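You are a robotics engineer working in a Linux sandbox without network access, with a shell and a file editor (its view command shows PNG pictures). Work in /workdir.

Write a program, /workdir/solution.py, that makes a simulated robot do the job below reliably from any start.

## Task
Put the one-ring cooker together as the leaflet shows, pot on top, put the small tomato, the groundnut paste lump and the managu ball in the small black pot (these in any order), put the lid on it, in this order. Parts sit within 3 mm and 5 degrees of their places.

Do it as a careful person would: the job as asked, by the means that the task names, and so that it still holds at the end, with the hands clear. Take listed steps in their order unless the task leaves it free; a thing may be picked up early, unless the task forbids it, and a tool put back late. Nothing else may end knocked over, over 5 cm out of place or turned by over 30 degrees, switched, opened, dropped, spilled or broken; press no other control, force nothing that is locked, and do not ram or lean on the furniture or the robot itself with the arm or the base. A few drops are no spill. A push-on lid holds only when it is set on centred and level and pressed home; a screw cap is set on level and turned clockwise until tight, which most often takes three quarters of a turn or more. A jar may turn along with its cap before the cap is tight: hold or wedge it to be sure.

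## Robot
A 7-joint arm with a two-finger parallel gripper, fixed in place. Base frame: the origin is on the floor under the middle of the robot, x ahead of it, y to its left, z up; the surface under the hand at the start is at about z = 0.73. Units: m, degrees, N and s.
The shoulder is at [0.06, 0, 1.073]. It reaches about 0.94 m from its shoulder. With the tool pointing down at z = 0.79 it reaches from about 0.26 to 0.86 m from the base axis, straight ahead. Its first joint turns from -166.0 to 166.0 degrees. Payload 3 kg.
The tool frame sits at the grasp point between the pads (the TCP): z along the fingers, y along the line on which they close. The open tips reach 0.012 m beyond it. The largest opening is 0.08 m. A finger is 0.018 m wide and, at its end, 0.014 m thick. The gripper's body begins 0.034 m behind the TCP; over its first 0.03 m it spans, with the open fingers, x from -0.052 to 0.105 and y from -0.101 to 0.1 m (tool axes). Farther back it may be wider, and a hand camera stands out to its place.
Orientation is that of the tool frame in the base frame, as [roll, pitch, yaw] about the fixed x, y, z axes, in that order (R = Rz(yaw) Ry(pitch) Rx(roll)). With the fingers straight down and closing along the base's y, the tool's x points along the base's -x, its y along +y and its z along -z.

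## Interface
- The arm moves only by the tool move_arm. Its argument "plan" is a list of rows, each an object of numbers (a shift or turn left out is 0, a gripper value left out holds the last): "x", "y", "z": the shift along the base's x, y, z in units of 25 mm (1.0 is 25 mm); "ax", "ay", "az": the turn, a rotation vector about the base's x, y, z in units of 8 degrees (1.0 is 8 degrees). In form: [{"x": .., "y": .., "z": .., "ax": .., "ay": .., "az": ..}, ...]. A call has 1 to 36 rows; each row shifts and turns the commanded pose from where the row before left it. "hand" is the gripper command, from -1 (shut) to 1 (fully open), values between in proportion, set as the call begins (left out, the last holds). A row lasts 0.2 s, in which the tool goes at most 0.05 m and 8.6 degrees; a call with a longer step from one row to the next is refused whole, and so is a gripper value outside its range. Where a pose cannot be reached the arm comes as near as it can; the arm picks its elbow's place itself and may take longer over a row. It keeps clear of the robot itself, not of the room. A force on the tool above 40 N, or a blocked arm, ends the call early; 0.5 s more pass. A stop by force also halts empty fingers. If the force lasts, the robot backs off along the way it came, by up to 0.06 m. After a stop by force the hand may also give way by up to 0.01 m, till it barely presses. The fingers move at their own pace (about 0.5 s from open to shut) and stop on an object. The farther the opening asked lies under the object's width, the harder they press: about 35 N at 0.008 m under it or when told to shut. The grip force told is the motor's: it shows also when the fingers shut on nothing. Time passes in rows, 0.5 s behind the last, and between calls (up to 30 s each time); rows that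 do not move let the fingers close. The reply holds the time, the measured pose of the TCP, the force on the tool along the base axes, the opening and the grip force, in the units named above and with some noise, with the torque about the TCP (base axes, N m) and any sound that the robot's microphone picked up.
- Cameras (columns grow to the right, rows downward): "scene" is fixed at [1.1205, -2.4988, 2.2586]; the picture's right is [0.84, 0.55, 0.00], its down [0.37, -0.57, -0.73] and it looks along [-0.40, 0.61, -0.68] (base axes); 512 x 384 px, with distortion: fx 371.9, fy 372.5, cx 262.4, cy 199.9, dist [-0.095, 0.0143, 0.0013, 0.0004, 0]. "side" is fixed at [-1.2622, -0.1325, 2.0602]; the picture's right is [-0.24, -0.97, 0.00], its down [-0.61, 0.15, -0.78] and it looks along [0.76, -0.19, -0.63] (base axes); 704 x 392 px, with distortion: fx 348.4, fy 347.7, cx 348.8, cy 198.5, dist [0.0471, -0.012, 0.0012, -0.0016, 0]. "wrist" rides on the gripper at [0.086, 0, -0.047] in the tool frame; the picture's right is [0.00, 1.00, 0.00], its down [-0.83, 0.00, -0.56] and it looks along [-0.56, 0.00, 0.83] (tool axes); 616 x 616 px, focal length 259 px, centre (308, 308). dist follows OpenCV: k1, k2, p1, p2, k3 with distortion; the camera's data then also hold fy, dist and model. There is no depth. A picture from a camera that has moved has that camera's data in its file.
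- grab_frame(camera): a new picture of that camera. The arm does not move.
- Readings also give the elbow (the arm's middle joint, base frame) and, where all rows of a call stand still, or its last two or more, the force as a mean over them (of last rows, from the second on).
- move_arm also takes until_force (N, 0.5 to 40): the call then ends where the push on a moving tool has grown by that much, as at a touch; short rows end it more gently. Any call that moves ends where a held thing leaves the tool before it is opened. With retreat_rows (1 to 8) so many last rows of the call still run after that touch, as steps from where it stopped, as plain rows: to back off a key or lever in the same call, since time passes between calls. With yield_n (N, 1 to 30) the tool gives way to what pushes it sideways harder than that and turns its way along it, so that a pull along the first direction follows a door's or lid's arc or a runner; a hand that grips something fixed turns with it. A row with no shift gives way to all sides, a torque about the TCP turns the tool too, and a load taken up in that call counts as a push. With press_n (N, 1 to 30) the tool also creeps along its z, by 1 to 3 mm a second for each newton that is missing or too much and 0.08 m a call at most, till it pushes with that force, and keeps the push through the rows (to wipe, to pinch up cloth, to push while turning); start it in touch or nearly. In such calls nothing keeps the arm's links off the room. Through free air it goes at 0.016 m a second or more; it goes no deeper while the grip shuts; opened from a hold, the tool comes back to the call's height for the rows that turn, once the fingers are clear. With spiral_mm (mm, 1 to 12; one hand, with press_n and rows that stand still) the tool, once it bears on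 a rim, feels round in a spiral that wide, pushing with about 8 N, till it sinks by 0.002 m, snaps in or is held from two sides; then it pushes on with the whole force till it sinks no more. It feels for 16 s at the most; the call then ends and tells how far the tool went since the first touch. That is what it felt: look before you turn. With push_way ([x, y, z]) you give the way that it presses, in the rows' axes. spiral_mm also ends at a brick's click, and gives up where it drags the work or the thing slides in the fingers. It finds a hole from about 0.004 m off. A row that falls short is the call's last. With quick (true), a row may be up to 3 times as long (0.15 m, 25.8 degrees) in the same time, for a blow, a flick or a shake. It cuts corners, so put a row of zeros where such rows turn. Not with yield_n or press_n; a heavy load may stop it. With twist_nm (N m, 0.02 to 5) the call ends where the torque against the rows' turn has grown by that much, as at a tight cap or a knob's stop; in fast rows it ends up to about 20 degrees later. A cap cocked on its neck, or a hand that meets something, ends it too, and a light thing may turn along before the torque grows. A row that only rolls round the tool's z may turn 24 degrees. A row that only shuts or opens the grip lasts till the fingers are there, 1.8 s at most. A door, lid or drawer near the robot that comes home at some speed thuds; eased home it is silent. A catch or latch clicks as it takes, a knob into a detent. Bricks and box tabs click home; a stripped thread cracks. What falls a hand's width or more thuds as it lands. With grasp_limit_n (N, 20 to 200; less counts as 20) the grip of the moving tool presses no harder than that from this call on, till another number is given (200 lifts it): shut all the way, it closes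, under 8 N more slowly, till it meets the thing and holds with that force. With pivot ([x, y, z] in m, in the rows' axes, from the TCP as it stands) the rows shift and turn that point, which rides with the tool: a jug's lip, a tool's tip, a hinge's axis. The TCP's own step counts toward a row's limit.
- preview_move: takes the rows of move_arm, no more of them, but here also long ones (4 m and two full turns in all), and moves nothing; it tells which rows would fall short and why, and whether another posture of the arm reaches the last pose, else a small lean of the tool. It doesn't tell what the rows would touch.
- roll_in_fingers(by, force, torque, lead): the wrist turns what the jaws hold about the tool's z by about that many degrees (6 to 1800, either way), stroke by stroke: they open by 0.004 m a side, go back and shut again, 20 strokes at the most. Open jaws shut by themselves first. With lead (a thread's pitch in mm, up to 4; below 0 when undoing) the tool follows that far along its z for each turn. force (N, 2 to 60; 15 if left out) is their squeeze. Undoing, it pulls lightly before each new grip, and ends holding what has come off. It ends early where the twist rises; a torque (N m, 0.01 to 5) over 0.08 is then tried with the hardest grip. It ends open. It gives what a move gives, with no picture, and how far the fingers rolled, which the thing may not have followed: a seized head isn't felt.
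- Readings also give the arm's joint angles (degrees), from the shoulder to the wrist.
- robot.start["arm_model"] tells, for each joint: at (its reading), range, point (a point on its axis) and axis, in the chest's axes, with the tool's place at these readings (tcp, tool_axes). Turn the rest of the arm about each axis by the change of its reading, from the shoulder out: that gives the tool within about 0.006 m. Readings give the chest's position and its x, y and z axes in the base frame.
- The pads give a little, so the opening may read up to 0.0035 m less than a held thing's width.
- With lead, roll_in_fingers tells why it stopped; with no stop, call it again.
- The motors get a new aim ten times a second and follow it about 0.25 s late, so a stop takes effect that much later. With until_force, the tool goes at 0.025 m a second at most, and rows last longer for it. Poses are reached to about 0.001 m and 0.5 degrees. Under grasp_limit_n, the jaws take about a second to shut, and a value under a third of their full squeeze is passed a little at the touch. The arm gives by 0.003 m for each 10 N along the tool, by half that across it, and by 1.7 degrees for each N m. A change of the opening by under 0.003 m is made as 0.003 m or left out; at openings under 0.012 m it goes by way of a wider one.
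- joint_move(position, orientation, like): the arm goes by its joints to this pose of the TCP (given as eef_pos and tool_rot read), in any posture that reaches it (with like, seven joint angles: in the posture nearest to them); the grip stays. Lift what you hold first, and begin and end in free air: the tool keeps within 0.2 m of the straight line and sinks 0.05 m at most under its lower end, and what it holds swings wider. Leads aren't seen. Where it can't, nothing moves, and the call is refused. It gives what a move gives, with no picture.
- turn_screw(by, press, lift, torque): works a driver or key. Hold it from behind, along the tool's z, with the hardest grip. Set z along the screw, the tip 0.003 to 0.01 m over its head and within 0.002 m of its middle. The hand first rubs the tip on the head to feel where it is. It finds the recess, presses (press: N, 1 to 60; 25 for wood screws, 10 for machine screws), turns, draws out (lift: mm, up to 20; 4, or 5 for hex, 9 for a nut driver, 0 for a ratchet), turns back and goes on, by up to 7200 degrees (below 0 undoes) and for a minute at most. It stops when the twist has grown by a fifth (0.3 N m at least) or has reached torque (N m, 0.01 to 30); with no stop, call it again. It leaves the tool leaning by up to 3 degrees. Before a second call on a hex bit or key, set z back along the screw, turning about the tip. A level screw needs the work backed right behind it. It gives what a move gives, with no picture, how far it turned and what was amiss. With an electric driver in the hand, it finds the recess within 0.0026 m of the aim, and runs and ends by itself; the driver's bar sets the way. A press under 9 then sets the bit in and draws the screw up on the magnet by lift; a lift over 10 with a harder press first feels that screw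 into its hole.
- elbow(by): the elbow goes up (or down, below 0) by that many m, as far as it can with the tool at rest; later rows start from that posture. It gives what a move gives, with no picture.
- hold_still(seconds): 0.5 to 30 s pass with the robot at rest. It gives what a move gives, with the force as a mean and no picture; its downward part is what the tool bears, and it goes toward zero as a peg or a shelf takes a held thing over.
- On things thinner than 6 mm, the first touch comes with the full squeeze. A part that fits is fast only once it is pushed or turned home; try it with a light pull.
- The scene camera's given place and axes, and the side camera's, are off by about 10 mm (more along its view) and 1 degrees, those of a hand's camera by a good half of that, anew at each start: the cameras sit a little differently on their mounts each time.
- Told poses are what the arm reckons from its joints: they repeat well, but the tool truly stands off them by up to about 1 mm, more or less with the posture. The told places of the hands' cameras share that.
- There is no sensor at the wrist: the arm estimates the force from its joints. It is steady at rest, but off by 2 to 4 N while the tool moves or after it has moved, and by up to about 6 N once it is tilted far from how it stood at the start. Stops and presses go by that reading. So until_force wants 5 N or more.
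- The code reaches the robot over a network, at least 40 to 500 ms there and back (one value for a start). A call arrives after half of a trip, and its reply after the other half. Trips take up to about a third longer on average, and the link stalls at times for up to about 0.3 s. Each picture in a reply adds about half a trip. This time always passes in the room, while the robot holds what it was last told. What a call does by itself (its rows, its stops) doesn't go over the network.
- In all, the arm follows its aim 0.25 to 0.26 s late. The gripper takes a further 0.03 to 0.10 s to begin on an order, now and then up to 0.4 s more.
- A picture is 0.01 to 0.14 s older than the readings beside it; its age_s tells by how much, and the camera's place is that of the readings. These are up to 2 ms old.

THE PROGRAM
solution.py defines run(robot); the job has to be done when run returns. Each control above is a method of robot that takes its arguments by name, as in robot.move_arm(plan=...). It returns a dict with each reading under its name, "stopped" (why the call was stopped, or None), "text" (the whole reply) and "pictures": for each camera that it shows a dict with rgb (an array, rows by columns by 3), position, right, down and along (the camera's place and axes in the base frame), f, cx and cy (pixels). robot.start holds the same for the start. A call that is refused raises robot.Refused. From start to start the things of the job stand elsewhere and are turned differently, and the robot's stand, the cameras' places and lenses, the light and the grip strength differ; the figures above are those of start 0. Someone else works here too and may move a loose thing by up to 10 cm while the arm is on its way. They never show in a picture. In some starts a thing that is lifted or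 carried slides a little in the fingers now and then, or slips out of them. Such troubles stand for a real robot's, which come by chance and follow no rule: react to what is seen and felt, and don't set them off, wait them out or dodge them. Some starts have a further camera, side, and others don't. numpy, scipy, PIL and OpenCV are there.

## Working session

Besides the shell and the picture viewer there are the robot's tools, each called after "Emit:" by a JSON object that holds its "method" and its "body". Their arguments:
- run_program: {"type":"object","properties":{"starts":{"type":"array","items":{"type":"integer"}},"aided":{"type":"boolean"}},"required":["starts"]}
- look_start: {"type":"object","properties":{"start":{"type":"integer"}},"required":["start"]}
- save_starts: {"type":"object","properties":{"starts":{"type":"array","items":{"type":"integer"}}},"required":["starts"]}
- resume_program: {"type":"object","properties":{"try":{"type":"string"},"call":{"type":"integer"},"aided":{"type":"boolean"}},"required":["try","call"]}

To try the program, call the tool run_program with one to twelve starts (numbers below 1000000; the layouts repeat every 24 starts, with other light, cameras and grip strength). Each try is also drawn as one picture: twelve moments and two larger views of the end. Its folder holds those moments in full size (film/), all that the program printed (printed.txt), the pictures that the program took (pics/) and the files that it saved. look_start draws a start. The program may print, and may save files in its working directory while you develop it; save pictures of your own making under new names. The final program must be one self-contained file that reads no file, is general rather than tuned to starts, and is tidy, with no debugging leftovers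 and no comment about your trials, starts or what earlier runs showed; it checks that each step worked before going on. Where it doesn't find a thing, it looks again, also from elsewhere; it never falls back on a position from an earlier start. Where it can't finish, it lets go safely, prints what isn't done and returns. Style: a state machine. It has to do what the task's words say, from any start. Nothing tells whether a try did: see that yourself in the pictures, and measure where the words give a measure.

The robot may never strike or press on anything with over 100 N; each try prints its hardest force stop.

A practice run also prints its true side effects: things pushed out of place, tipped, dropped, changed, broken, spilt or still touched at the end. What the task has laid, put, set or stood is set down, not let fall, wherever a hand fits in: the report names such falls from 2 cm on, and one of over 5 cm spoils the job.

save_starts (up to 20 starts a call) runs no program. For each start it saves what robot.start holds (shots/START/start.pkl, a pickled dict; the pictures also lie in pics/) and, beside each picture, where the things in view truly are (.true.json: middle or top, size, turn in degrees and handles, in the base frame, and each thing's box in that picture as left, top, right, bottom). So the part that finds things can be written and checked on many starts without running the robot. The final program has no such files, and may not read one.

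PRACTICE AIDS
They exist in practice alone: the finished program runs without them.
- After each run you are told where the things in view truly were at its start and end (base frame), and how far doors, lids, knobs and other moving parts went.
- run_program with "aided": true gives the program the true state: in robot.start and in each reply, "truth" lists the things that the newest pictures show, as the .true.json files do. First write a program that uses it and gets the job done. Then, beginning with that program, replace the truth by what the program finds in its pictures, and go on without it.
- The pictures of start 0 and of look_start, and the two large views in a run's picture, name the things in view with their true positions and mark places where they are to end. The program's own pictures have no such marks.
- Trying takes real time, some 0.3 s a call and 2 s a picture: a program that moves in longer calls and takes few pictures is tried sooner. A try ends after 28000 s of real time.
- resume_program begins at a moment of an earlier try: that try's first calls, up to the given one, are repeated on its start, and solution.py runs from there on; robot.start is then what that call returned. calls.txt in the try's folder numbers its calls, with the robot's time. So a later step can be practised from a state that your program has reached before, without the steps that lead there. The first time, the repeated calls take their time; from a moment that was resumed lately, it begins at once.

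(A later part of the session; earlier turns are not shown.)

```bash
cd /workdir; sed -n '/choose pot/,$p' runs/017_start75/log.txt | cut -c1-170 | grep -v PIC | head -190; cat runs/017_start75/printed.txt; ls runs/017_start75
```

```text
== choose pot -> APPROACH cpu0.0
   plan ([-25.58, 0.466, 0.79, 46.601, -0.0, 0.0], np.float64(0.0)) cpu0.0
  #82 182.5s n20 {'hand': -0.25} [0.4797, -0.2005, 0.8899] s72 p0.0 r-0.4 w0.0299 g0.1 F[1.3, 0.2, -0.1]  
   track pot True [0.5368, -0.2548, 0.73] y6.5 t0.0 0.96/307 c0.91 err[0.8, 0.2, -0.0] dy-0.5 tt0
  #84 185.2s n7 {'hand': -0.25} [0.4796, -0.202, 0.83] s72 p-0.1 r0.2 w0.0299 g0.1 F[0.5, 0.0, 0.2]  
   track pot True [0.5367, -0.2547, 0.73] y6.7 t0.0 0.92/189 c0.89 err[0.7, 0.3, 0.0] dy-0.3 tt0
== approach pot -> GRASP cpu0.7
  #86 189.0s n13 {'until_force': 8} [0.4797, -0.2013, 0.7899] s72 p-0.1 r0.2 w0.0299 g0.1 F[0.3, 0.6, -0.8]  
  #87 190.4s n3 {'hand': -1.0} [0.4798, -0.2016, 0.7906] s72 p0.2 r0.8 w0.0043 g25.4 F[1.3, -1.8, 1.0]  
== grasp pot -> CARRY cpu0.0
  #88 192.5s n7  [0.4796, -0.2008, 0.8094] s72 p0.2 r-0.4 w0.0038 g25.7 F[0.7, 0.5, -5.8]  
  #89 197.4s n21  [0.6917, -0.0687, 0.9442] s136 p0.1 r5.5 w0.0038 g25.9 F[0.6, -0.4, -5.4]  
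== carry pot -> SET_DOWN cpu0.1
   held True [0.7473, -0.0171, 0.8846] y93.7 t0.3 slid [-4.8  0.8 -0.4] 0.91/156 c0.94 err[0.1, -0.2, 0.6] dy-0.3 tt0
   measure cooker [0.7507, -0.0198, 0.73] y0.1 t0.0 0.82/205 c0.34 err[0.7, 0.2, 0.0] dy0.1 tt0
   measure pan support [0.7508, -0.0193, 0.788] y-0.4 t0.0 0.72/100 c0.92 err[0.8, 0.7, 0.0] dy-0.4 tt0
  #91 200.1s n3  [0.6923, -0.0676, 0.9439] s132 p-0.1 r5.1 w0.0038 g26.1 F[0.1, -0.2, -4.0]  
   held True [0.7502, -0.0197, 0.8843] y90.4 t0.4 slid [-5.1  1.2 -0.4] 0.89/158 c0.92 err[0.5, -0.7, 0.3] dy0.4 tt0
   measure cooker [0.7508, -0.0199, 0.73] y-0.0 t0.0 0.84/201 c0.34 err[0.8, 0.1, 0.0] dy-0.0 tt0
   measure pan support [0.751, -0.0193, 0.788] y-0.2 t0.0 0.65/97 c0.93 err[1.0, 0.7, 0.0] dy-0.2 tt0
  #93 203.8s n8  [0.692, -0.0671, 0.9056] s132 p-0.0 r5.7 w0.0038 g25.4 F[0.3, 0.4, -2.9]  
  #94 205.1s n3  [0.6928, -0.067, 0.9052] s132 p0.3 r5.6 w0.0038 g25.4 F[-0.1, 1.2, -3.1]  
  #95 208.9s n23 {'until_force': 5} [0.6925, -0.0674, 0.8936] s132 p0.3 r5.6 w0.0038 g25.9 F[-0.2, 1.1, -2.3] STOP stopped in row 16: the force on the tool changed by as 
  #96 210.4s n3 {'hand': -0.5} [0.6925, -0.0674, 0.8936] s132 p0.3 r5.6 w0.0196 g0.1 F[0.1, -0.4, -0.6]  
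  #97 212.9s n9  [0.6926, -0.0671, 0.9242] s132 p0.3 r5.6 w0.0196 g0.0 F[0.2, -0.5, -1.1]  
  #98 214.7s n5  [0.6928, -0.067, 0.9842] s132 p0.1 r5.3 w0.0196 g0.0 F[0.4, 0.6, -0.2]  
== set_down pot -> VERIFY cpu2.3
  #99 216.6s n6  [0.773, -0.0627, 1.024] s123 p0.1 r-0.1 w0.0196 g0.2 F[-0.6, 1.5, -0.3]  
  #101 220.6s n14  [0.7151, -0.0541, 1.0258] s48 p-0.2 r0.1 w0.0196 g0.0 F[1.1, -0.6, -0.9]  
   measure cooker [0.751, -0.0196, 0.73] y-0.1 t0.0 0.86/290 c0.38 err[1.0, 0.4, 0.0] dy-0.1 tt0
   measure pan support [0.7512, -0.019, 0.788] y-0.1 t0.0 0.88/107 c0.84 err[1.2, 1.0, 0.0] dy-0.1 tt0
   track pot True [0.7517, -0.0191, 0.834] y89.7 t0.0 0.86/539 c0.84 err[0.7, -0.1, 0.0] dy-0.3 tt0
   seated pot True [ 0.6  0.2 -0. ] [0.7517, -0.0191, 0.834] y89.7 t0.0
== verify pot -> CHOOSE cpu1.3
== choose managu ball -> APPROACH cpu0.0
   plan ([-11.508, 0.429, 0.765, -0.0, 0.0, -0.0], np.float64(0.0)) cpu0.3
  #103 225.6s n14 {'hand': 0.625} [0.4792, -0.0855, 0.8648] s12 p0.1 r-0.1 w0.0652 g0.1 F[0.7, 0.8, -0.7]  
   track managu ball True [0.4792, -0.0871, 0.738] y-0.0 t0.0 0.99/71 c0.90 err[-1.8, -1.1, -0.3] dy3.0 tt0
  #105 228.2s n7 {'hand': 0.625} [0.4779, -0.0876, 0.8047] s12 p0.1 r-0.1 w0.0652 g0.1 F[0.6, -0.3, -0.1]  
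   track managu ball True [0.4784, -0.0876, 0.738] y-0.0 t0.0 0.94/66 c0.89 err[-2.6, -1.6, -0.3] dy3.0 tt0
== approach managu ball -> GRASP cpu0.8
  #107 231.9s n13 {'until_force': 8} [0.4784, -0.0867, 0.7645] s12 p0.1 r0.4 w0.0652 g0.0 F[0.4, 0.2, -0.2]  
  #108 233.2s n3  [0.4778, -0.0875, 0.7646] s12 p0.1 r-0.1 w0.0652 g0.0 F[-0.6, 0.6, -0.6]  
  #109 234.7s n3 {'hand': 0.375} [0.4778, -0.0875, 0.7646] s12 p0.1 r-0.1 w0.0553 g0.0 F[-0.5, 0.5, -0.5]  
  #110 235.9s n3 {'hand': 0.475} [0.4778, -0.0875, 0.7646] s12 p0.1 r-0.1 w0.0592 g0.0 F[-0.6, 0.6, -0.6]  
  #111 237.4s n3 {'hand': 0.343} [0.4778, -0.0875, 0.7646] s12 p0.1 r-0.1 w0.0542 g0.1 F[-0.5, 0.7, -0.7]  
  #112 238.7s n3 {'hand': 0.442} [0.4778, -0.0875, 0.7646] s12 p0.1 r-0.1 w0.0581 g0.0 F[-0.6, 0.7, -0.7]  
  #113 240.0s n3 {'hand': 0.31} [0.4778, -0.0875, 0.7646] s12 p0.1 r-0.1 w0.0522 g0.2 F[-0.6, 0.7, -0.6]  
  #114 241.4s n3 {'hand': 0.41} [0.4778, -0.0875, 0.7646] s12 p0.1 r-0.1 w0.0562 g0.0 F[-0.7, 0.5, -0.6]  
  #115 242.9s n3 {'hand': 0.277} [0.4778, -0.0875, 0.7646] s12 p0.1 r-0.1 w0.0515 g0.0 F[-0.7, 0.7, -0.6]  
  #116 244.2s n3 {'hand': 0.377} [0.4778, -0.0874, 0.7646] s12 p0.1 r-0.1 w0.0554 g0.1 F[-0.7, 0.6, -0.7]  
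  #117 245.5s n3 {'hand': 0.245} [0.4778, -0.0874, 0.7646] s12 p0.1 r-0.1 w0.0504 g2.8 F[-0.5, 0.7, -0.8]  
== grasp managu ball -> CARRY cpu0.0
  #118 247.6s n7  [0.4776, -0.0874, 0.7845] s12 p0.1 r-0.1 w0.0504 g2.6 F[0.3, -0.1, -1.4]  
  #119 253.9s n27  [0.7839, -0.0192, 0.9312] s1 p-0.1 r-0.0 w0.0504 g2.6 F[0.7, -0.4, -1.2]  
== carry managu ball -> SET_DOWN cpu0.3
   held True [0.7843, -0.0191, 0.9038] y-0.5 t0.2 slid [ 0.5 -0.1  0.8] 0.88/51 c0.84 err[-2.8, -0.1, -1.5] dy3.5 tt0
   measure cooker [0.751, -0.0196, 0.73] y-0.1 t0.0 0.00/0 c0.00 err[1.0, 0.4, 0.0] dy-0.1 tt0
   measure pot [0.7513, -0.0193, 0.834] y89.6 t0.0 1.00/225 c0.72 err[0.3, -0.3, 0.0] dy-0.4 tt0
  #121 256.7s n7  [0.7841, -0.0194, 0.8916] s1 p-0.1 r-0.0 w0.0504 g2.7 F[0.9, -0.4, -0.5]  
  #122 259.4s n10 {'until_force': 5} [0.7844, -0.0181, 0.8804] s1 p-0.1 r-0.0 w0.0504 g2.9 F[-0.2, -0.4, -1.7]  
  #123 260.9s n3 {'hand': 0.435} [0.7844, -0.0181, 0.8804] s1 p-0.1 r-0.0 w0.0574 g0.0 F[0.0, -0.5, -1.3]  
  #124 263.4s n9  [0.7842, -0.0182, 0.9102] s1 p-0.1 r-0.0 w0.0574 g0.1 F[-0.1, 0.8, -1.5]  
  #125 265.1s n5  [0.7843, -0.0182, 0.97] s1 p-0.1 r-0.0 w0.0574 g0.1 F[0.4, 0.6, -0.8]  
== set_down managu ball -> VERIFY cpu0.5
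  #126 269.3s n17  [0.7588, 0.0115, 1.0404] s73 p30.1 r-0.1 w0.0574 g0.0 F[1.2, -0.4, -0.4]  
   measure cooker [0.7506, -0.0197, 0.73] y-0.1 t0.0 1.00/65 c0.11 err[0.6, 0.3, 0.0] dy-0.1 tt0
   measure pot [0.7516, -0.0191, 0.834] y89.8 t0.0 1.00/315 c0.81 err[0.6, -0.1, 0.0] dy-0.2 tt0
   locate managu ball True [0.7898, -0.0216, 0.838] y0.0 t0.0 0.95/63 c0.66 err[-0.2, -0.6, -0.3] dy3.0 tt0
   seated pot True [0.9 0.2 0. ] [0.7516, -0.0191, 0.834] y89.8 t0.0
== verify managu ball -> CHOOSE cpu0.6
== choose tomato -> APPROACH cpu0.0
   plan ([-10.318, 0.509, 0.764, -0.0, 0.0, 0.0], np.float64(0.0)) cpu0.3
  #128 275.2s n21 {'hand': 0.55} [0.5598, -0.0913, 0.863] s10 p-0.0 r-0.1 w0.0625 g0.1 F[0.8, 1.4, -0.6]  
   track tomato True [0.561, -0.0913, 0.738] y0.0 t0.0 1.00/67 c0.79 err[1.0, -0.3, -0.3] dy-2.0 tt0
  #130 277.6s n6 {'hand': 0.55} [0.5605, -0.0915, 0.8039] s10 p0.0 r-0.1 w0.0625 g0.0 F[1.8, 0.8, 0.6]  
   track tomato True [0.5583, -0.0915, 0.738] y-0.0 t0.0 0.79/63 c0.79 err[-1.7, -0.5, -0.3] dy-2.0 tt0
== approach tomato -> GRASP cpu0.9
  #132 281.3s n13 {'until_force': 8} [0.5569, -0.0913, 0.7631] s10 p0.0 r-0.1 w0.0625 g0.1 F[1.1, 0.2, -0.4]  
  #133 282.6s n3  [0.5579, -0.0912, 0.7634] s10 p-0.1 r0.4 w0.0625 g0.0 F[1.0, 0.8, 0.2]  
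  #134 284.1s n3 {'hand': 0.3} [0.5579, -0.0911, 0.7634] s10 p-0.1 r0.4 w0.0524 g0.1 F[1.0, 0.8, 0.3]  
  #135 285.4s n3 {'hand': 0.4} [0.5579, -0.0911, 0.7634] s10 p-0.1 r0.4 w0.0563 g0.0 F[1.1, 0.8, 0.2]  
  #136 286.7s n3 {'hand': 0.268} [0.5579, -0.0911, 0.7634] s10 p-0.1 r0.4 w0.0504 g0.0 F[1.1, 0.7, 0.3]  
  #137 288.1s n3 {'hand': 0.368} [0.5579, -0.0911, 0.7634] s10 p-0.1 r0.4 w0.0544 g0.1 F[1.1, 0.8, 0.2]  
  #138 289.4s n3 {'hand': 0.235} [0.5579, -0.0911, 0.7634] s10 p-0.1 r0.4 w0.0493 g0.0 F[1.1, 0.9, 0.3]  
  #139 290.7s n3 {'hand': 0.335} [0.5579, -0.0911, 0.7634] s10 p-0.1 r0.4 w0.0535 g0.0 F[1.1, 0.8, 0.2]  
  #140 292.2s n3 {'hand': 0.203} [0.5579, -0.0911, 0.7634] s10 p-0.1 r0.4 w0.0484 g0.0 F[1.0, 0.8, 0.3]  
  #141 293.5s n3 {'hand': 0.303} [0.5579, -0.0912, 0.7634] s10 p-0.1 r0.4 w0.0524 g0.0 F[1.2, 0.8, 0.2]  
  #142 295.0s n3 {'hand': 0.17} [0.5579, -0.0912, 0.7634] s10 p-0.1 r0.4 w0.047 g1.3 F[1.1, 0.7, 0.2]  
  #143 296.3s n3 {'hand': 0.27} [0.5579, -0.0911, 0.7634] s10 p-0.1 r0.4 w0.0509 g0.1 F[1.1, 0.7, 0.2]  
  #144 297.6s n3 {'hand': 0.137} [0.5579, -0.0912, 0.7634] s10 p-0.1 r0.4 w0.0457 g3.5 F[1.2, 0.8, 0.2]  
== grasp tomato -> CARRY cpu0.0
  #145 299.6s n7  [0.5576, -0.0911, 0.7834] s10 p-0.1 r0.4 w0.0457 g3.5 F[0.2, 0.8, -1.5]  
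  #146 305.2s n23  [0.7297, -0.0446, 0.9311] s54 p0.2 r0.1 w0.0457 g4.0 F[0.8, 1.0, -0.6]  
== carry tomato -> SET_DOWN cpu0.3
   held True [0.7302, -0.0451, 0.9051] y50.2 t0.1 slid [ 0.6 -0.1  0.4] 0.69/45 c0.90 err[-0.8, -2.1, -1.2] dy-1.8 tt1
   measure cooker [0.7507, -0.0199, 0.73] y0.0 t0.0 0.99/157 c0.45 err[0.7, 0.1, 0.0] dy0.0 tt0
   measure pot [0.7517, -0.0193, 0.834] y89.7 t0.0 0.79/213 c0.41 err[0.7, -0.3, 0.0] dy-0.3 tt0
  #148 308.0s n7  [0.7299, -0.0449, 0.8928] s54 p0.2 r0.1 w0.0457 g4.1 F[-0.1, 0.2, -1.3]  
  #149 310.9s n11 {'until_force': 5} [0.7295, -0.0449, 0.8802] s54 p0.2 r0.1 w0.0457 g3.3 F[0.5, -0.3, -0.5]  
  #150 312.3s n3 {'hand': 0.35} [0.7295, -0.0449, 0.8803] s54 p0.2 r0.1 w0.0538 g0.0 F[0.5, -0.4, 0.1]  
  #151 314.8s n9  [0.7299, -0.0451, 0.91] s54 p0.1 r0.1 w0.0538 g0.1 F[0.2, 0.2, -1.6]  
  #152 316.5s n5  [0.7295, -0.0452, 0.9695] s54 p0.1 r0.1 w0.0538 g0.1 F[0.0, 0.7, -0.7]  
== set_down tomato -> VERIFY cpu0.5
  #153 319.5s n11  [0.7599, 0.0119, 1.0399] s72 p30.0 r0.0 w0.0538 g0.1 F[0.5, 0.0, 0.2]  
   measure cooker [0.7507, -0.0196, 0.73] y-0.0 t0.0 1.00/63 c0.10 err[0.7, 0.4, 0.0] dy-0.0 tt0
   measure pot [0.7516, -0.019, 0.834] y89.8 t0.0 1.00/313 c0.73 err[0.6, 0.0, 0.0] dy-0.2 tt0
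   locate managu ball True [0.7901, -0.0215, 0.838] y0.0 t0.0 0.90/63 c0.65 err[0.1, -0.5, -0.3] dy3.0 tt0
   locate tomato True [0.7304, -0.0434, 0.838] y0.0 t0.0 1.00/60 c0.78 err[0.4, 0.6, -0.3] dy-7.0 tt0
   seated pot True [0.9 0.3 0. ] [0.7516, -0.019, 0.834] y89.8 t0.0
== verify tomato -> CHOOSE cpu0.6
== choose groundnut paste -> APPROACH cpu0.0
   plan ([-13.433, 0.35, 0.762, -0.0, 0.0, 0.0], np.float64(0.0)) cpu0.2
  #155 325.4s n21 {'hand': 0.525} [0.3999, -0.0823, 0.8622] s14 p-0.0 r0.2 w0.0608 g0.0 F[-0.1, 0.7, 0.4]  
   track groundnut paste True [0.3998, -0.0816, 0.738] y-0.0 t0.0 1.00/66 c0.74 err[-0.2, 0.4, -0.3] dy3.0 tt0
  #157 327.9s n7 {'hand': 0.525} [0.3993, -0.0813, 0.8014] s13 p0.1 r-0.3 w0.0608 g0.1 F[1.5, 0.6, -0.7]  
   track groundnut paste True [0.3995, -0.0818, 0.738] y-0.0 t0.0 1.00/61 c0.92 err[-0.5, 0.2, -0.3] dy3.0 tt0
== approach groundnut paste -> GRASP cpu0.7
  #159 331.7s n13 {'until_force': 8} [0.3984, -0.0816, 0.7613] s14 p0.0 r0.1 w0.0608 g0.1 F[0.5, -0.3, 0.9]  
  #160 333.1s n3 {'hand': 0.275} [0.3983, -0.0816, 0.7613] s14 p-0.0 r0.1 w0.0508 g0.0 F[0.6, -0.2, 0.9]  
  #161 334.4s n3 {'hand': 0.375} [0.3984, -0.0816, 0.7613] s14 p0.0 r0.1 w0.0547 g0.0 F[0.5, -0.2, 1.0]  
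  #162 335.9s n3 {'hand': 0.242} [0.3983, -0.0816, 0.7613] s14 p-0.0 r0.1 w0.0499 g0.1 F[0.5, -0.2, 1.0]  
  #163 337.2s n3 {'hand': 0.342} [0.3983, -0.0816, 0.7613] s14 p-0.0 r0.1 w0.0538 g0.1 F[0.5, -0.2, 0.8]  
  #164 338.7s n3 {'hand': 0.21} [0.3984, -0.0816, 0.7613] s14 p0.0 r0.1 w0.0488 g0.0 F[0.5, -0.2, 0.9]  
  #165 340.0s n3 {'hand': 0.31} [0.3983, -0.0816, 0.7613] s14 p-0.0 r0.1 w0.0527 g0.1 F[0.4, -0.1, 0.9]  
  #166 341.4s n3 {'hand': 0.177} [0.3983, -0.0816, 0.7613] s14 p-0.0 r0.1 w0.0468 g0.0 F[0.5, -0.1, 1.0]  
  #167 342.7s n3 {'hand': 0.277} [0.3983, -0.0816, 0.7613] s14 p-0.0 r0.1 w0.0508 g0.1 F[0.5, -0.2, 0.9]  
  #168 344.5s n3 {'hand': 0.145} [0.3983, -0.0816, 0.7613] s14 p-0.0 r0.1 w0.047 g0.0 F[0.5, -0.2, 0.9]  
  #169 345.8s n3 {'hand': 0.245} [0.3983, -0.0816, 0.7613] s14 p-0.0 r0.1 w0.0499 g0.0 F[0.4, -0.2, 1.1]  
  #170 346.9s n3 {'hand': 0.112} [0.3984, -0.0816, 0.7613] s14 p0.0 r0.1 w0.0437 g0.8 F[0.5, -0.1, 0.8] STOP stopped in row 3: the held thing left the tool; the commanded
  #171 348.4s n3 {'hand': 0.212} [0.3984, -0.0816, 0.7613] s14 p0.0 r0.1 w0.0488 g0.0 F[0.6, -0.2, 0.9]  
  #172 349.6s n3 {'hand': 0.08} [0.3984, -0.0816, 0.7613] s14 p0.0 r0.2 w0.043 g0.1 F[0.4, -0.3, 1.1] STOP stopped in row 3: the held thing left the tool; the commanded p
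  #173 350.9s n3 {'hand': 0.18} [0.3984, -0.0816, 0.7613] s14 p0.0 r0.1 w0.0473 g0.1 F[0.4, -0.1, 1.0]  
  #174 352.2s n3 {'hand': 0.047} [0.3984, -0.0816, 0.7612] s14 p0.0 r0.1 w0.0419 g0.0 F[0.5, -0.2, 0.9] STOP stopped in row 3: the held thing left the tool; the commanded
  #175 353.5s n3 {'hand': 0.147} [0.3984, -0.0816, 0.7613] s14 p0.0 r0.1 w0.0463 g0.1 F[0.5, -0.1, 0.8]  
  #176 355.0s n3 {'hand': 0.015} [0.3984, -0.0816, 0.7612] s14 p0.0 r0.1 w0.041 g2.2 F[0.6, -0.3, 1.0]  
== grasp groundnut paste -> CARRY cpu0.1
  #177 357.1s n7  [0.3986, -0.0812, 0.7809] s13 p0.0 r0.1 w0.041 g2.2 F[1.6, 1.1, -2.5]  
  #178 364.1s n30  [0.7341, 0.0091, 0.9323] s-61 p-0.2 r-0.1 w0.041 g2.1 F[0.2, -0.7, -1.0]  
== carry groundnut paste -> SET_DOWN cpu0.3
   held True [0.7351, 0.009, 0.9087] y-60.0 t0.3 slid [-0.2 -0.1 -0.3] 0.59/41 c0.52 err[-0.0, 1.0, -0.6] dy2.0 tt0
   measure cooker [0.7501, -0.0208, 0.73] y0.0 t0.0 0.99/145 c0.35 err[0.1, -0.8, 0.0] dy0.0 tt0
   measure pot [0.7514, -0.0196, 0.834] y89.8 t0.0 0.85/203 c0.43 err[0.4, -0.6, 0.0] dy-0.2 tt0
  #180 367.1s n8  [0.7339, 0.0096, 0.8916] s-61 p-0.2 r-0.1 w0.041 g2.0 F[0.5, 0.3, 0.0]  
  #181 369.8s n10 {'until_force': 5} [0.7339, 0.0095, 0.88] s-61 p-0.2 r-0.1 w0.041 g2.3 F[0.2, 0.0, -1.4]  
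  #182 371.1s n3 {'hand': 0.325} [0.7339, 0.0095, 0.8801] s-61 p-0.2 r-0.1 w0.0531 g0.0 F[0.1, -0.1, -1.0]  
  #183 373.6s n9  [0.7337, 0.0089, 0.9098] s-61 p-0.2 r-0.1 w0.0531 g0.0 F[0.7, -0.9, -1.4]  
  #184 375.2s n5  [0.7335, 0.0094, 0.9701] s-61 p-0.2 r-0.1 w0.0531 g0.0 F[1.0, 0.2, -1.8]  
== set_down groundnut paste -> VERIFY cpu0.5
  #185 378.0s n10  [0.7583, -0.0507, 1.0399] s-73 p30.3 r0.1 w0.0531 g0.0 F[-0.5, 0.9, -1.1]  
   measure cooker [0.7507, -0.02, 0.73] y-0.1 t0.0 0.98/58 c0.10 err[0.7, -0.0, 0.0] dy-0.1 tt0
   measure pot [0.7518, -0.0193, 0.834] y89.8 t0.0 1.00/314 c0.63 err[0.8, -0.3, 0.0] dy-0.2 tt0
   locate managu ball True [0.7909, -0.021, 0.838] y0.0 t0.0 0.78/63 c0.66 err[0.9, -0.0, -0.3] dy3.0 tt0
   locate tomato True [0.731, -0.0439, 0.838] y-0.0 t0.0 1.00/59 c0.76 err[1.0, 0.1, -0.3] dy-7.0 tt0
   locate groundnut paste True [0.7366, 0.0085, 0.838] y-0.0 t0.0 1.00/58 c0.62 err[1.6, -0.5, -0.3] dy2.0 tt0
   seated pot True [1.  0.4 0. ] [0.7518, -0.0193, 0.834] y89.8 t0.0
== verify groundnut paste -> CHOOSE cpu0.7
== choose lid -> APPROACH cpu0.0
   plan ([-21.951, 0.767, 0.765, 70.0, 0.0, 0.0], np.float64(0.0)) cpu0.4
  #187 386.1s n31 {'hand': 0.3} [0.7707, -0.2865, 0.8654] s92 p0.1 r-0.1 w0.0531 g0.1 F[0.4, 0.0, -0.6]  
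   track lid True [0.7723, -0.2872, 0.73] y0.0 t0.0 1.00/278 c0.79 err[1.3, -0.2, -0.5] dy1.0 tt0
  #189 388.7s n7 {'hand': 0.3} [0.7709, -0.2868, 0.8052] s92 p-0.1 r0.2 w0.0531 g0.1 F[0.6, 0.2, -0.4]  
   track lid True [0.7723, -0.2872, 0.73] y0.0 t0.0 0.97/233 c0.81 err[1.3, -0.2, -0.5] dy1.0 tt0
== approach lid -> GRASP cpu0.9
  #191 392.5s n13 {'until_force': 8} [0.7713, -0.2873, 0.7652] s92 p0.2 r-0.2 w0.0531 g0.0 F[0.6, 0.5, -0.3]  
  #192 393.9s n3 {'hand': -1.0} [0.7713, -0.2873, 0.7653] s92 p0.2 r-0.2 w0.031 g26.0 F[0.0, 0.6, -0.4]  
== grasp lid -> CARRY cpu0.0
  #193 396.0s n7  [0.7712, -0.2876, 0.7844] s92 p0.2 r-0.2 w0.031 g26.3 F[0.3, 0.5, -2.4]  
  #194 401.6s n24  [0.7513, -0.0193, 0.9912] s72 p-0.2 r-0.2 w0.031 g25.6 F[0.9, -0.8, -2.4]  
== carry lid -> SET_DOWN cpu0.1
   held True [0.7523, -0.019, 0.9561] y0.2 t0.4 slid [-0.4 -0.1 -0.1] 0.85/175 c0.80 err[1.3, -0.1, -1.4] dy1.2 tt0
   measure pot [0.7518, -0.0194, 0.834] y89.7 t0.0 1.00/64 c0.08 err[0.8, -0.4, 0.0] dy-0.3 tt0
  #196 404.5s n8  [0.7507, -0.0192, 0.9526] s72 p0.3 r-0.0 w0.031 g25.9 F[-0.2, 0.3, -1.0]  
  #197 408.7s n23 {'until_force': 5} [0.7508, -0.0194, 0.9401] s72 p0.3 r-0.1 w0.031 g26.5 F[-0.7, -0.3, 0.1] STOP stopped in row 17: the force on the tool changed by as 
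  #198 410.1s n3 {'hand': 0.15} [0.7507, -0.0194, 0.9401] s72 p0.3 r-0.1 w0.0459 g0.1 F[-0.3, -0.1, -0.4]  
  #199 412.6s n9  [0.7505, -0.019, 0.9704] s72 p0.3 r-0.1 w0.0459 g0.0 F[0.8, 0.6, -1.8]  
  #200 414.3s n5  [0.7507, -0.0192, 1.0303] s72 p0.3 r-0.1 w0.0459 g0.1 F[1.0, 0.3, -1.3]  
== set_down lid -> VERIFY cpu0.5
  #201 415.7s n3  [0.7413, -0.0508, 1.0518] s77 p-0.2 r-0.1 w0.0459 g0.1 F[0.1, 0.9, 0.1]  
  #203 419.7s n14  [0.7178, -0.018, 1.0534] s-0 p0.2 r0.1 w0.0459 g0.1 F[0.4, 0.5, 0.4]  
   measure pot [0.7513, -0.0194, 0.834] y89.8 t0.0 0.85/192 c0.12 err[0.3, -0.4, 0.0] dy-0.2 tt0
   track lid True [0.7514, -0.0191, 0.906] y0.2 t0.0 0.94/511 c0.93 err[0.4, -0.1, -0.5] dy1.2 tt0
   seated lid True [ 0.1  0.3 -0. ] [0.7514, -0.0191, 0.906] y0.2 t0.0
== verify lid -> CHOOSE cpu1.0
== choose  -> FINISH cpu0.0
  #205 421.9s n3  [0.7178, -0.018, 1.0534] s-0 p0.2 r0.1 w0.0459 g0.0 F[0.6, 0.5, 0.5]  
  #206 424.6s n10  [0.5095, -0.0126, 1.1197] s45 p-0.1 r0.2 w0.0459 g0.0 F[-0.4, -0.1, -0.7]  
== finish  -> END cpu0.0
The cooker is built, the pot is filled and covered.
done 8 calls 206 {}
calls.txt
film
film.png
log.txt
pics
printed.txt
rec.pkl
solution.py
survey.pkl
```

Emit:
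{"method": "run_program", "body": {"starts": [96,97,98,99,100,101,102,103,104,105,106,107], "aided": true}}

```text
start 96: the program ran to its end; ended at 430 s after 212 calls; force stops 0; side effects: none; picture: runs/018_start96/film.png
truly, at the start (base frame, m): burner crown middle [0.475, 0.778, 0.74], turned -135.0 degrees; little burner cap middle [0.527, 0.655, 0.737], turned 170.0 degrees; square pan support middle [0.329, 0.622, 0.753], turned -47.0 degrees; small black pot middle [0.599, 0.197, 0.769], turned -44.0 degrees; small tomato middle [0.39, 0.244, 0.757], turned -159.0 degrees; pot top [0.599, 0.197, 0.734], turned -44.0 degrees; groundnut paste lump middle [0.389, 0.404, 0.755], turned 91.0 degrees; managu ball middle [0.39, 0.323, 0.758], turned 91.0 degrees; steel pot lid middle [0.768, 0.343, 0.75], turned 123.0 degrees; prep board middle [0.389, 0.324, 0.734], turned 91.0 degrees
truly, at the end (base frame, m): burner crown middle [0.615, 0.515, 0.802], turned -180.0 degrees; square pan support middle [0.615, 0.516, 0.811], turned -45.0 degrees; small black pot middle [0.615, 0.516, 0.873], turned -43.0 degrees; small tomato middle [0.648, 0.504, 0.857], turned -180.0 degrees; pot top [0.615, 0.516, 0.838], turned -43.0 degrees; groundnut paste lump middle [0.608, 0.551, 0.855], turned -169.0 degrees; managu ball middle [0.596, 0.491, 0.858], turned 90.0 degrees; steel pot lid middle [0.615, 0.516, 0.926], turned 124.0 degrees; prep board middle [0.389, 0.324, 0.734], turned 91.0 degrees
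done 8 calls 212 {'APPROACH:burner crown': 2, 'RECOVER:burner crown': 1, 'APPROACH:lid': 2}

start 97: the program ran to its end; ended at 396 s after 203 calls; force stops 0; side effects: none; picture: runs/018_start97/film.png
truly, at the start (base frame, m): burner crown middle [0.719, -0.408, 0.74], turned 33.0 degrees; little burner cap middle [0.66, -0.331, 0.737], turned -33.0 degrees; square pan support middle [0.555, -0.189, 0.753], turned 32.0 degrees; small black pot middle [0.164, -0.496, 0.769], turned -82.0 degrees; small tomato middle [0.354, -0.218, 0.757], turned 54.0 degrees; pot top [0.164, -0.496, 0.734], turned -82.0 degrees; groundnut paste lump middle [0.443, -0.35, 0.755], turned -56.0 degrees; managu ball middle [0.398, -0.283, 0.758], turned -56.0 degrees; steel pot lid middle [0.417, -0.687, 0.75], turned -124.0 degrees; prep board middle [0.399, -0.284, 0.734], turned -56.0 degrees; one-ring cooker middle [0.55, -0.507, 0.769], turned -135.0 degrees
truly, at the end (base frame, m): burner crown middle [0.552, -0.509, 0.802], turned 60.0 degrees; little burner cap middle [0.552, -0.508, 0.813], turned -33.0 degrees; square pan support middle [0.552, -0.509, 0.811], turned 45.0 degrees; small black pot middle [0.552, -0.508, 0.873], turned -134.0 degrees; small tomato middle [0.586, -0.52, 0.857], turned 35.0 degrees; pot top [0.552, -0.508, 0.838], turned -134.0 degrees; groundnut paste lump middle [0.527, -0.525, 0.855], turned 34.0 degrees; managu ball middle [0.55, -0.472, 0.858], turned -56.0 degrees; steel pot lid middle [0.552, -0.508, 0.926], turned -123.0 degrees; prep board middle [0.399, -0.284, 0.734], turned -56.0 degrees; one-ring cooker middle [0.55, -0.507, 0.769], turned -135.0 degrees
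done 8 calls 203 {}

start 98: the program ran to its end; ended at 441 s after 223 calls; force stops 0; side effects: none; picture: runs/018_start98/film.png
truly, at the start (base frame, m): burner crown middle [0.784, 0.22, 0.74], turned 37.0 degrees; little burner cap middle [0.877, 0.307, 0.737], turned -13.0 degrees; square pan support middle [0.61, 0.265, 0.753], turned 0.0 degrees; small black pot middle [0.589, -0.257, 0.769], turned -176.0 degrees; small tomato middle [0.556, 0.122, 0.757], turned 25.0 degrees; pot top [0.589, -0.257, 0.734], turned -176.0 degrees; groundnut paste lump middle [0.571, -0.037, 0.755], turned -85.0 degrees; managu ball middle [0.563, 0.043, 0.758], turned -85.0 degrees; steel pot lid middle [0.805, -0.252, 0.75], turned -90.0 degrees; prep board middle [0.563, 0.042, 0.734], turned -85.0 degrees; one-ring cooker middle [0.748, -0.02, 0.769], turned -90.0 degrees
truly, at the end (base frame, m): burner crown middle [0.75, -0.019, 0.802], turned 60.0 degrees; little burner cap middle [0.75, -0.019, 0.813], turned -58.0 degrees; square pan support middle [0.75, -0.02, 0.811], turned 0.0 degrees; small black pot middle [0.75, -0.02, 0.873], turned -90.0 degrees; small tomato middle [0.786, -0.025, 0.857], turned 15.0 degrees; pot top [0.75, -0.02, 0.838], turned -90.0 degrees; groundnut paste lump middle [0.571, -0.037, 0.755], turned -85.0 degrees; managu ball middle [0.727, -0.005, 0.858], turned -83.0 degrees; steel pot lid middle [0.805, -0.252, 0.75], turned -90.0 degrees; prep board middle [0.563, 0.042, 0.734], turned -85.0 degrees; one-ring cooker middle [0.748, -0.02, 0.769], turned -90.0 degrees
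done 6 calls 223 {'APPROACH:managu ball': 2, 'CARRY:managu ball': 2, 'RECOVER:managu ball': 1, 'SEARCH:managu ball': 1, 'APPROACH:groundnut paste': 7, 'SEARCH:groundnut paste': 7}

start 99: the program ran to its end; ended at 457 s after 219 calls; force stops 0; side effects: mg paste broken; picture: runs/018_start99/film.png
truly, at the start (base frame, m): burner crown middle [0.825, 0.255, 0.74], turned 168.0 degrees; little burner cap middle [0.728, 0.209, 0.737], turned -28.0 degrees; square pan support middle [0.539, 0.245, 0.753], turned 12.0 degrees; small black pot middle [0.536, -0.255, 0.769], turned -173.0 degrees; small tomato middle [0.56, -0.091, 0.757], turned -73.0 degrees; pot top [0.536, -0.255, 0.734], turned -173.0 degrees; groundnut paste lump middle [0.4, -0.082, 0.755], turned 177.0 degrees; managu ball middle [0.481, -0.086, 0.758], turned 177.0 degrees; steel pot lid middle [0.771, -0.287, 0.75], turned -91.0 degrees; prep board middle [0.48, -0.087, 0.734], turned 177.0 degrees; one-ring cooker middle [0.748, -0.02, 0.769], turned -90.0 degrees
truly, at the end (base frame, m): burner crown middle [0.75, -0.02, 0.802], turned -136.0 degrees; little burner cap middle [0.75, -0.021, 0.813], turned -28.0 degrees; square pan support middle [0.75, -0.02, 0.811], turned 0.0 degrees; small black pot middle [0.751, -0.018, 0.873], turned -90.0 degrees; small tomato middle [0.725, -0.033, 0.856], turned -43.0 degrees; pot top [0.751, -0.018, 0.838], turned -90.0 degrees; groundnut paste lump middle [0.741, 0.012, 0.855], turned 108.0 degrees; managu ball middle [0.789, -0.019, 0.858], turned 176.0 degrees; steel pot lid middle [0.752, -0.018, 0.926], turned -98.0 degrees; prep board middle [0.48, -0.087, 0.734], turned 177.0 degrees; one-ring cooker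 middle [0.748, -0.02, 0.769], turned -90.0 degrees
done 8 calls 219 {'APPROACH:lid': 2, 'CARRY:lid': 2, 'VERIFY:lid': 2}

start 100: the program ran to its end; ended at 462 s after 238 calls; force stops 0; side effects: none; picture: runs/018_start100/film.png
truly, at the start (base frame, m): burner crown middle [0.743, 0.192, 0.74], turned -141.0 degrees; little burner cap middle [0.85, 0.332, 0.737], turned 179.0 degrees; square pan support middle [0.547, 0.286, 0.753], turned -106.0 degrees; small black pot middle [0.536, -0.216, 0.769], turned -89.0 degrees; small tomato middle [0.41, 0.076, 0.757], turned 110.0 degrees; pot top [0.536, -0.216, 0.734], turned -89.0 degrees; groundnut paste lump middle [0.57, 0.074, 0.755], turned 0.0 degrees; managu ball middle [0.489, 0.075, 0.758], turned 0.0 degrees; steel pot lid middle [0.777, -0.199, 0.75], turned -93.0 degrees; prep board middle [0.49, 0.075, 0.734], turned 0.0 degrees; one-ring cooker middle [0.748, 0.03, 0.769], turned -90.0 degrees
truly, at the end (base frame, m): little burner cap middle [0.749, 0.03, 0.813], turned 150.0 degrees; square pan support middle [0.75, 0.031, 0.811], turned -90.0 degrees; small black pot middle [0.75, 0.031, 0.873], turned -90.0 degrees; small tomato middle [0.73, 0.007, 0.857], turned 160.0 degrees; pot top [0.75, 0.031, 0.838], turned -90.0 degrees; groundnut paste lump middle [0.74, 0.059, 0.855], turned -60.0 degrees; managu ball middle [0.786, 0.031, 0.858], turned 0.0 degrees; steel pot lid middle [0.75, 0.03, 0.926], turned -168.0 degrees; prep board middle [0.49, 0.075, 0.734], turned 0.0 degrees; one-ring cooker middle [0.748, 0.03, 0.769], turned -90.0 degrees
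done 8 calls 238 {'APPROACH:burner crown': 3, 'CARRY:burner crown': 2, 'RECOVER:burner crown': 1, 'SEARCH:burner crown': 1, 'CARRY:lid': 2, 'RECOVER:lid': 1}

start 101: the program ran to its end; ended at 47 s after 28 calls; force stops 0; side effects: none; picture: runs/018_start101/film.png
truly, at the start (base frame, m): burner crown middle [0.681, 0.159, 0.74], turned -111.0 degrees; little burner cap middle [0.866, 0.328, 0.737], turned 13.0 degrees; square pan support middle [0.537, 0.166, 0.753], turned 0.0 degrees; small black pot middle [0.633, -0.277, 0.769], turned 69.0 degrees; small tomato middle [0.413, -0.047, 0.757], turned 99.0 degrees; groundnut paste lump middle [0.57, -0.079, 0.755], turned -11.0 degrees; managu ball middle [0.491, -0.063, 0.758], turned -11.0 degrees; steel pot lid middle [0.848, -0.296, 0.75], turned -88.0 degrees
truly, at the end (base frame, m): burner crown middle [0.681, 0.159, 0.74], turned -111.0 degrees; little burner cap middle [0.866, 0.328, 0.737], turned 13.0 degrees; square pan support middle [0.537, 0.166, 0.753], turned 0.0 degrees; small black pot middle [0.633, -0.277, 0.769], turned 69.0 degrees; small tomato middle [0.413, -0.047, 0.757], turned 99.0 degrees; groundnut paste lump middle [0.57, -0.079, 0.755], turned -11.0 degrees; managu ball middle [0.491, -0.063, 0.758], turned -11.0 degrees; steel pot lid middle [0.848, -0.296, 0.75], turned -88.0 degrees
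done 0 calls 28 {'FIND_COOKER:': 3}

start 102: the program ran to its end; ended at 628 s after 294 calls; force stops 0; side effects: none; picture: runs/018_start102/film.png
truly, at the start (base frame, m): burner crown middle [0.819, 0.282, 0.74], turned 24.0 degrees; little burner cap middle [0.769, 0.394, 0.737], turned -77.0 degrees; square pan support middle [0.46, 0.319, 0.753], turned 60.0 degrees; small black pot middle [0.516, -0.2, 0.769], turned 133.0 degrees; small tomato middle [0.434, 0.122, 0.757], turned 70.0 degrees; pot top [0.516, -0.2, 0.734], turned 133.0 degrees; groundnut paste lump middle [0.555, 0.018, 0.755], turned -40.0 degrees; managu ball middle [0.494, 0.071, 0.758], turned -40.0 degrees; steel pot lid middle [0.757, -0.181, 0.75], turned 84.0 degrees; prep board middle [0.495, 0.07, 0.734], turned -40.0 degrees; one-ring cooker middle [0.748, 0.08, 0.769], turned -90.0 degrees
truly, at the end (base frame, m): burner crown middle [0.75, 0.08, 0.802], turned 134.0 degrees; little burner cap middle [0.75, 0.081, 0.813], turned -78.0 degrees; square pan support middle [0.749, 0.079, 0.811], turned 90.0 degrees; small black pot middle [0.75, 0.08, 0.873], turned 90.0 degrees; small tomato middle [0.734, 0.052, 0.857], turned 130.0 degrees; pot top [0.75, 0.08, 0.838], turned 90.0 degrees; groundnut paste lump middle [0.738, 0.108, 0.855], turned -113.0 degrees; managu ball middle [0.788, 0.077, 0.858], turned -37.0 degrees; steel pot lid middle [0.75, 0.079, 0.926], turned 84.0 degrees; prep board middle [0.495, 0.07, 0.734], turned -40.0 degrees; one-ring cooker middle [0.748, 0.08, 0.769], turned -90.0 degrees
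done 8 calls 294 {'APPROACH:burner crown': 2, 'SEARCH:burner crown': 1, 'APPROACH:managu ball': 2, 'CARRY:managu ball': 2, 'RECOVER:managu ball': 1, 'SEARCH:managu ball': 1, 'APPROACH:groundnut paste': 2, 'SEARCH:groundnut paste': 1}

start 103: the program ran to its end; ended at 494 s after 239 calls; force stops 0; side effects: none; picture: runs/018_start103/film.png
truly, at the start (base frame, m): burner crown middle [0.826, 0.159, 0.74], turned -28.0 degrees; little burner cap middle [0.815, 0.338, 0.737], turned 144.0 degrees; square pan support middle [0.565, 0.234, 0.753], turned -117.0 degrees; small black pot middle [0.492, -0.28, 0.769], turned -98.0 degrees; small tomato middle [0.577, 0.07, 0.757], turned 20.0 degrees; pot top [0.492, -0.28, 0.734], turned -98.0 degrees; groundnut paste lump middle [0.576, -0.09, 0.755], turned -90.0 degrees; managu ball middle [0.577, -0.009, 0.758], turned -90.0 degrees; steel pot lid middle [0.786, -0.295, 0.75], turned -77.0 degrees; upper burr middle [0.565, 0.415, 0.74], turned -90.0 degrees; crank grip middle [0.655, 0.39, 0.758], turned -90.0 degrees; lower burr middle [0.565, 0.505, 0.737], turned -90.0 degrees; spacer collar middle [0.655, 0.455, 0.745], turned -90.0 degrees; feed worm middle [0.655, 0.518, 0.747], turned -90.0 degrees; spindle cap middle [0.73, 0.382, 0.74], turned -90.0 degrees
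truly, at the end (base frame, m): burner crown middle [0.75, -0.019, 0.802], turned -30.0 degrees; little burner cap middle [0.75, -0.019, 0.813], turned 144.0 degrees; square pan support middle [0.75, -0.019, 0.811], turned -90.0 degrees; small black pot middle [0.75, -0.02, 0.873], turned -90.0 degrees; small tomato middle [0.722, 0.001, 0.856], turned 1.0 degrees; pot top [0.75, -0.02, 0.838], turned -90.0 degrees; groundnut paste lump middle [0.738, -0.051, 0.855], turned -30.0 degrees; managu ball middle [0.78, -0.002, 0.858], turned -90.0 degrees; steel pot lid middle [0.75, -0.02, 0.926], turned -78.0 degrees; prep board middle [0.577, -0.01, 0.734], turned -90.0 degrees; one-ring cooker middle [0.748, -0.02, 0.769], turned -90.0 degrees
done 8 calls 239 {'APPROACH:pot': 3, 'CARRY:pot': 3, 'VERIFY:pot': 2, 'RECOVER:pot': 1, 'SEARCH:pot': 1}

start 104: the program ran to its end; ended at 887 s after 381 calls; force stops 0; side effects: none; picture: runs/018_start104/film.png
truly, at the start (base frame, m): burner crown middle [0.383, 0.757, 0.74], turned 158.0 degrees; little burner cap middle [0.473, 0.647, 0.737], turned -114.0 degrees; square pan support middle [0.325, 0.448, 0.753], turned -41.0 degrees; small black pot middle [0.578, 0.138, 0.769], turned -38.0 degrees; small tomato middle [0.476, 0.337, 0.757], turned -15.0 degrees; pot top [0.578, 0.138, 0.734], turned -38.0 degrees; groundnut paste lump middle [0.384, 0.206, 0.755], turned -125.0 degrees; managu ball middle [0.431, 0.273, 0.758], turned -125.0 degrees; steel pot lid middle [0.803, 0.364, 0.75], turned -137.0 degrees; prep board middle [0.43, 0.272, 0.734], turned -125.0 degrees
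truly, at the end (base frame, m): burner crown middle [0.616, 0.516, 0.802], turned 103.0 degrees; little burner cap middle [0.616, 0.516, 0.813], turned -113.0 degrees; square pan support middle [0.615, 0.515, 0.811], turned -45.0 degrees; small black pot middle [0.615, 0.516, 0.873], turned -45.0 degrees; small tomato middle [0.639, 0.495, 0.856], turned -64.0 degrees; pot top [0.615, 0.516, 0.838], turned -45.0 degrees; groundnut paste lump middle [0.623, 0.551, 0.855], turned 54.0 degrees; managu ball middle [0.584, 0.513, 0.858], turned -125.0 degrees; steel pot lid middle [0.615, 0.516, 0.926], turned -137.0 degrees; prep board middle [0.43, 0.272, 0.734], turned -125.0 degrees
done 8 calls 381 {'APPROACH:burner cap': 2, 'SEARCH:burner cap': 1, 'APPROACH:groundnut paste': 4, 'CARRY:groundnut paste': 9, 'RECOVER:groundnut paste': 8, 'SEARCH:groundnut paste': 3}

start 105: the program ran to its end; ended at 454 s after 194 calls; force stops 0; side effects: none; picture: runs/018_start105/film.png
truly, at the start (base frame, m): burner crown middle [0.893, 0.273, 0.74], turned -89.0 degrees; little burner cap middle [0.787, 0.199, 0.737], turned -87.0 degrees; square pan support middle [0.54, 0.197, 0.753], turned -87.0 degrees; small black pot middle [0.526, -0.267, 0.769], turned -15.0 degrees; small tomato middle [0.548, 0.051, 0.757], turned 17.0 degrees; groundnut paste lump middle [0.539, -0.109, 0.755], turned -93.0 degrees; managu ball middle [0.544, -0.028, 0.758], turned -93.0 degrees; steel pot lid middle [0.79, -0.258, 0.75], turned -82.0 degrees; upper burr middle [0.565, 0.415, 0.74], turned -90.0 degrees; crank grip middle [0.655, 0.39, 0.758], turned -90.0 degrees; spacer collar middle [0.655, 0.455, 0.745], turned -90.0 degrees; lower burr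 middle [0.565, 0.505, 0.737], turned -90.0 degrees; prep board middle [0.544, -0.029, 0.734], turned -93.0 degrees; spindle cap middle [0.73, 0.382, 0.74], turned -90.0 degrees
truly, at the end (base frame, m): burner crown middle [0.75, -0.019, 0.802], turned -105.0 degrees; little burner cap middle [0.75, -0.02, 0.813], turned -87.0 degrees; square pan support middle [0.75, -0.019, 0.811], turned -90.0 degrees; small black pot middle [0.751, -0.02, 0.873], turned -90.0 degrees; small tomato middle [0.721, -0.021, 0.857], turned 17.0 degrees; pot top [0.751, -0.02, 0.838], turned -90.0 degrees; managu ball middle [0.769, 0.006, 0.858], turned -98.0 degrees; steel pot lid middle [0.75, -0.02, 0.926], turned -82.0 degrees; prep board middle [0.544, -0.029, 0.734], turned -93.0 degrees; one-ring cooker middle [0.748, -0.02, 0.769], turned -90.0 degrees
done 8 calls 194 {}

start 106: the program ran to its end; ended at 438 s after 200 calls; force stops 0; side effects: none; picture: runs/018_start106/film.png
truly, at the start (base frame, m): burner crown middle [0.676, -0.426, 0.74], turned -6.0 degrees; little burner cap middle [0.831, -0.415, 0.737], turned -60.0 degrees; square pan support middle [0.589, -0.261, 0.753], turned -131.0 degrees; small black pot middle [0.208, -0.566, 0.769], turned -54.0 degrees; small tomato middle [0.338, -0.274, 0.757], turned 32.0 degrees; groundnut paste lump middle [0.369, -0.43, 0.755], turned -78.0 degrees; managu ball middle [0.353, -0.351, 0.758], turned -78.0 degrees; steel pot lid middle [0.362, -0.739, 0.75], turned -133.0 degrees; prep board middle [0.354, -0.352, 0.734], turned -78.0 degrees; crank grip middle [0.739, -0.187, 0.758], turned -135.0 degrees; upper burr middle [0.693, -0.106, 0.74], turned -135.0 degrees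; one-ring cooker middle [0.515, -0.543, 0.769], turned -135.0 degrees; spindle cap middle [0.786, -0.246, 0.74], turned -135.0 degrees; spacer collar middle [0.785, -0.141, 0.745], turned -135.0 degrees
truly, at the end (base frame, m): burner crown middle [0.516, -0.545, 0.802], turned 44.0 degrees; little burner cap middle [0.516, -0.545, 0.813], turned -105.0 degrees; square pan support middle [0.517, -0.544, 0.811], turned -135.0 degrees; small black pot middle [0.517, -0.545, 0.873], turned 46.0 degrees; small tomato middle [0.487, -0.545, 0.856], turned 33.0 degrees; pot top [0.517, -0.545, 0.838], turned 46.0 degrees; groundnut paste lump middle [0.545, -0.568, 0.855], turned -66.0 degrees; managu ball middle [0.526, -0.51, 0.858], turned -77.0 degrees; steel pot lid middle [0.517, -0.545, 0.926], turned -133.0 degrees; prep board middle [0.354, -0.352, 0.734], turned -78.0 degrees; one-ring cooker middle [0.515, -0.543, 0.769], turned -135.0 degrees
done 8 calls 200 {}

start 107: the program ran to its end; ended at 763 s after 351 calls; force stops 0; side effects: none; picture: runs/018_start107/film.png
truly, at the start (base frame, m): burner crown middle [0.827, 0.094, 0.74], turned -151.0 degrees; little burner cap middle [0.763, 0.26, 0.737], turned 92.0 degrees; square pan support middle [0.568, 0.194, 0.753], turned 90.0 degrees; small black pot middle [0.474, -0.305, 0.769], turned 18.0 degrees; small tomato middle [0.52, -0.127, 0.757], turned -148.0 degrees; pot top [0.474, -0.305, 0.734], turned 18.0 degrees; groundnut paste lump middle [0.486, 0.029, 0.755], turned 102.0 degrees; managu ball middle [0.503, -0.05, 0.758], turned 102.0 degrees; steel pot lid middle [0.721, -0.319, 0.75], turned -92.0 degrees; prep board middle [0.503, -0.049,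 0.734], turned 102.0 degrees; one-ring cooker middle [0.748, -0.07, 0.769], turned -90.0 degrees
truly, at the end (base frame, m): little burner cap middle [0.75, -0.071, 0.813], turned 106.0 degrees; square pan support middle [0.751, -0.07, 0.811], turned 90.0 degrees; small black pot middle [0.752, -0.068, 0.873], turned 90.0 degrees; small tomato middle [0.787, -0.068, 0.857], turned -149.0 degrees; pot top [0.752, -0.068, 0.838], turned 90.0 degrees; groundnut paste lump middle [0.739, -0.099, 0.855], turned 162.0 degrees; managu ball middle [0.738, -0.038, 0.858], turned 103.0 degrees; steel pot lid middle [0.752, -0.068, 0.926], turned -92.0 degrees; prep board middle [0.503, -0.049, 0.734], turned 102.0 degrees; one-ring cooker middle [0.748, -0.07, 0.769], turned -90.0 degrees
done 8 calls 351 {'CARRY:burner crown': 5, 'RECOVER:burner crown': 4, 'APPROACH:burner cap': 2, 'CARRY:burner cap': 2, 'VERIFY:burner cap': 2, 'APPROACH:pot': 2, 'CARRY:pot': 2, 'VERIFY:pot': 2, 'APPROACH:tomato': 2, 'CARRY:tomato': 2, 'RECOVER:tomato': 1, 'SEARCH:tomato': 1, 'APPROACH:lid': 2, 'CARRY:lid': 2, 'VERIFY:lid': 2}
```

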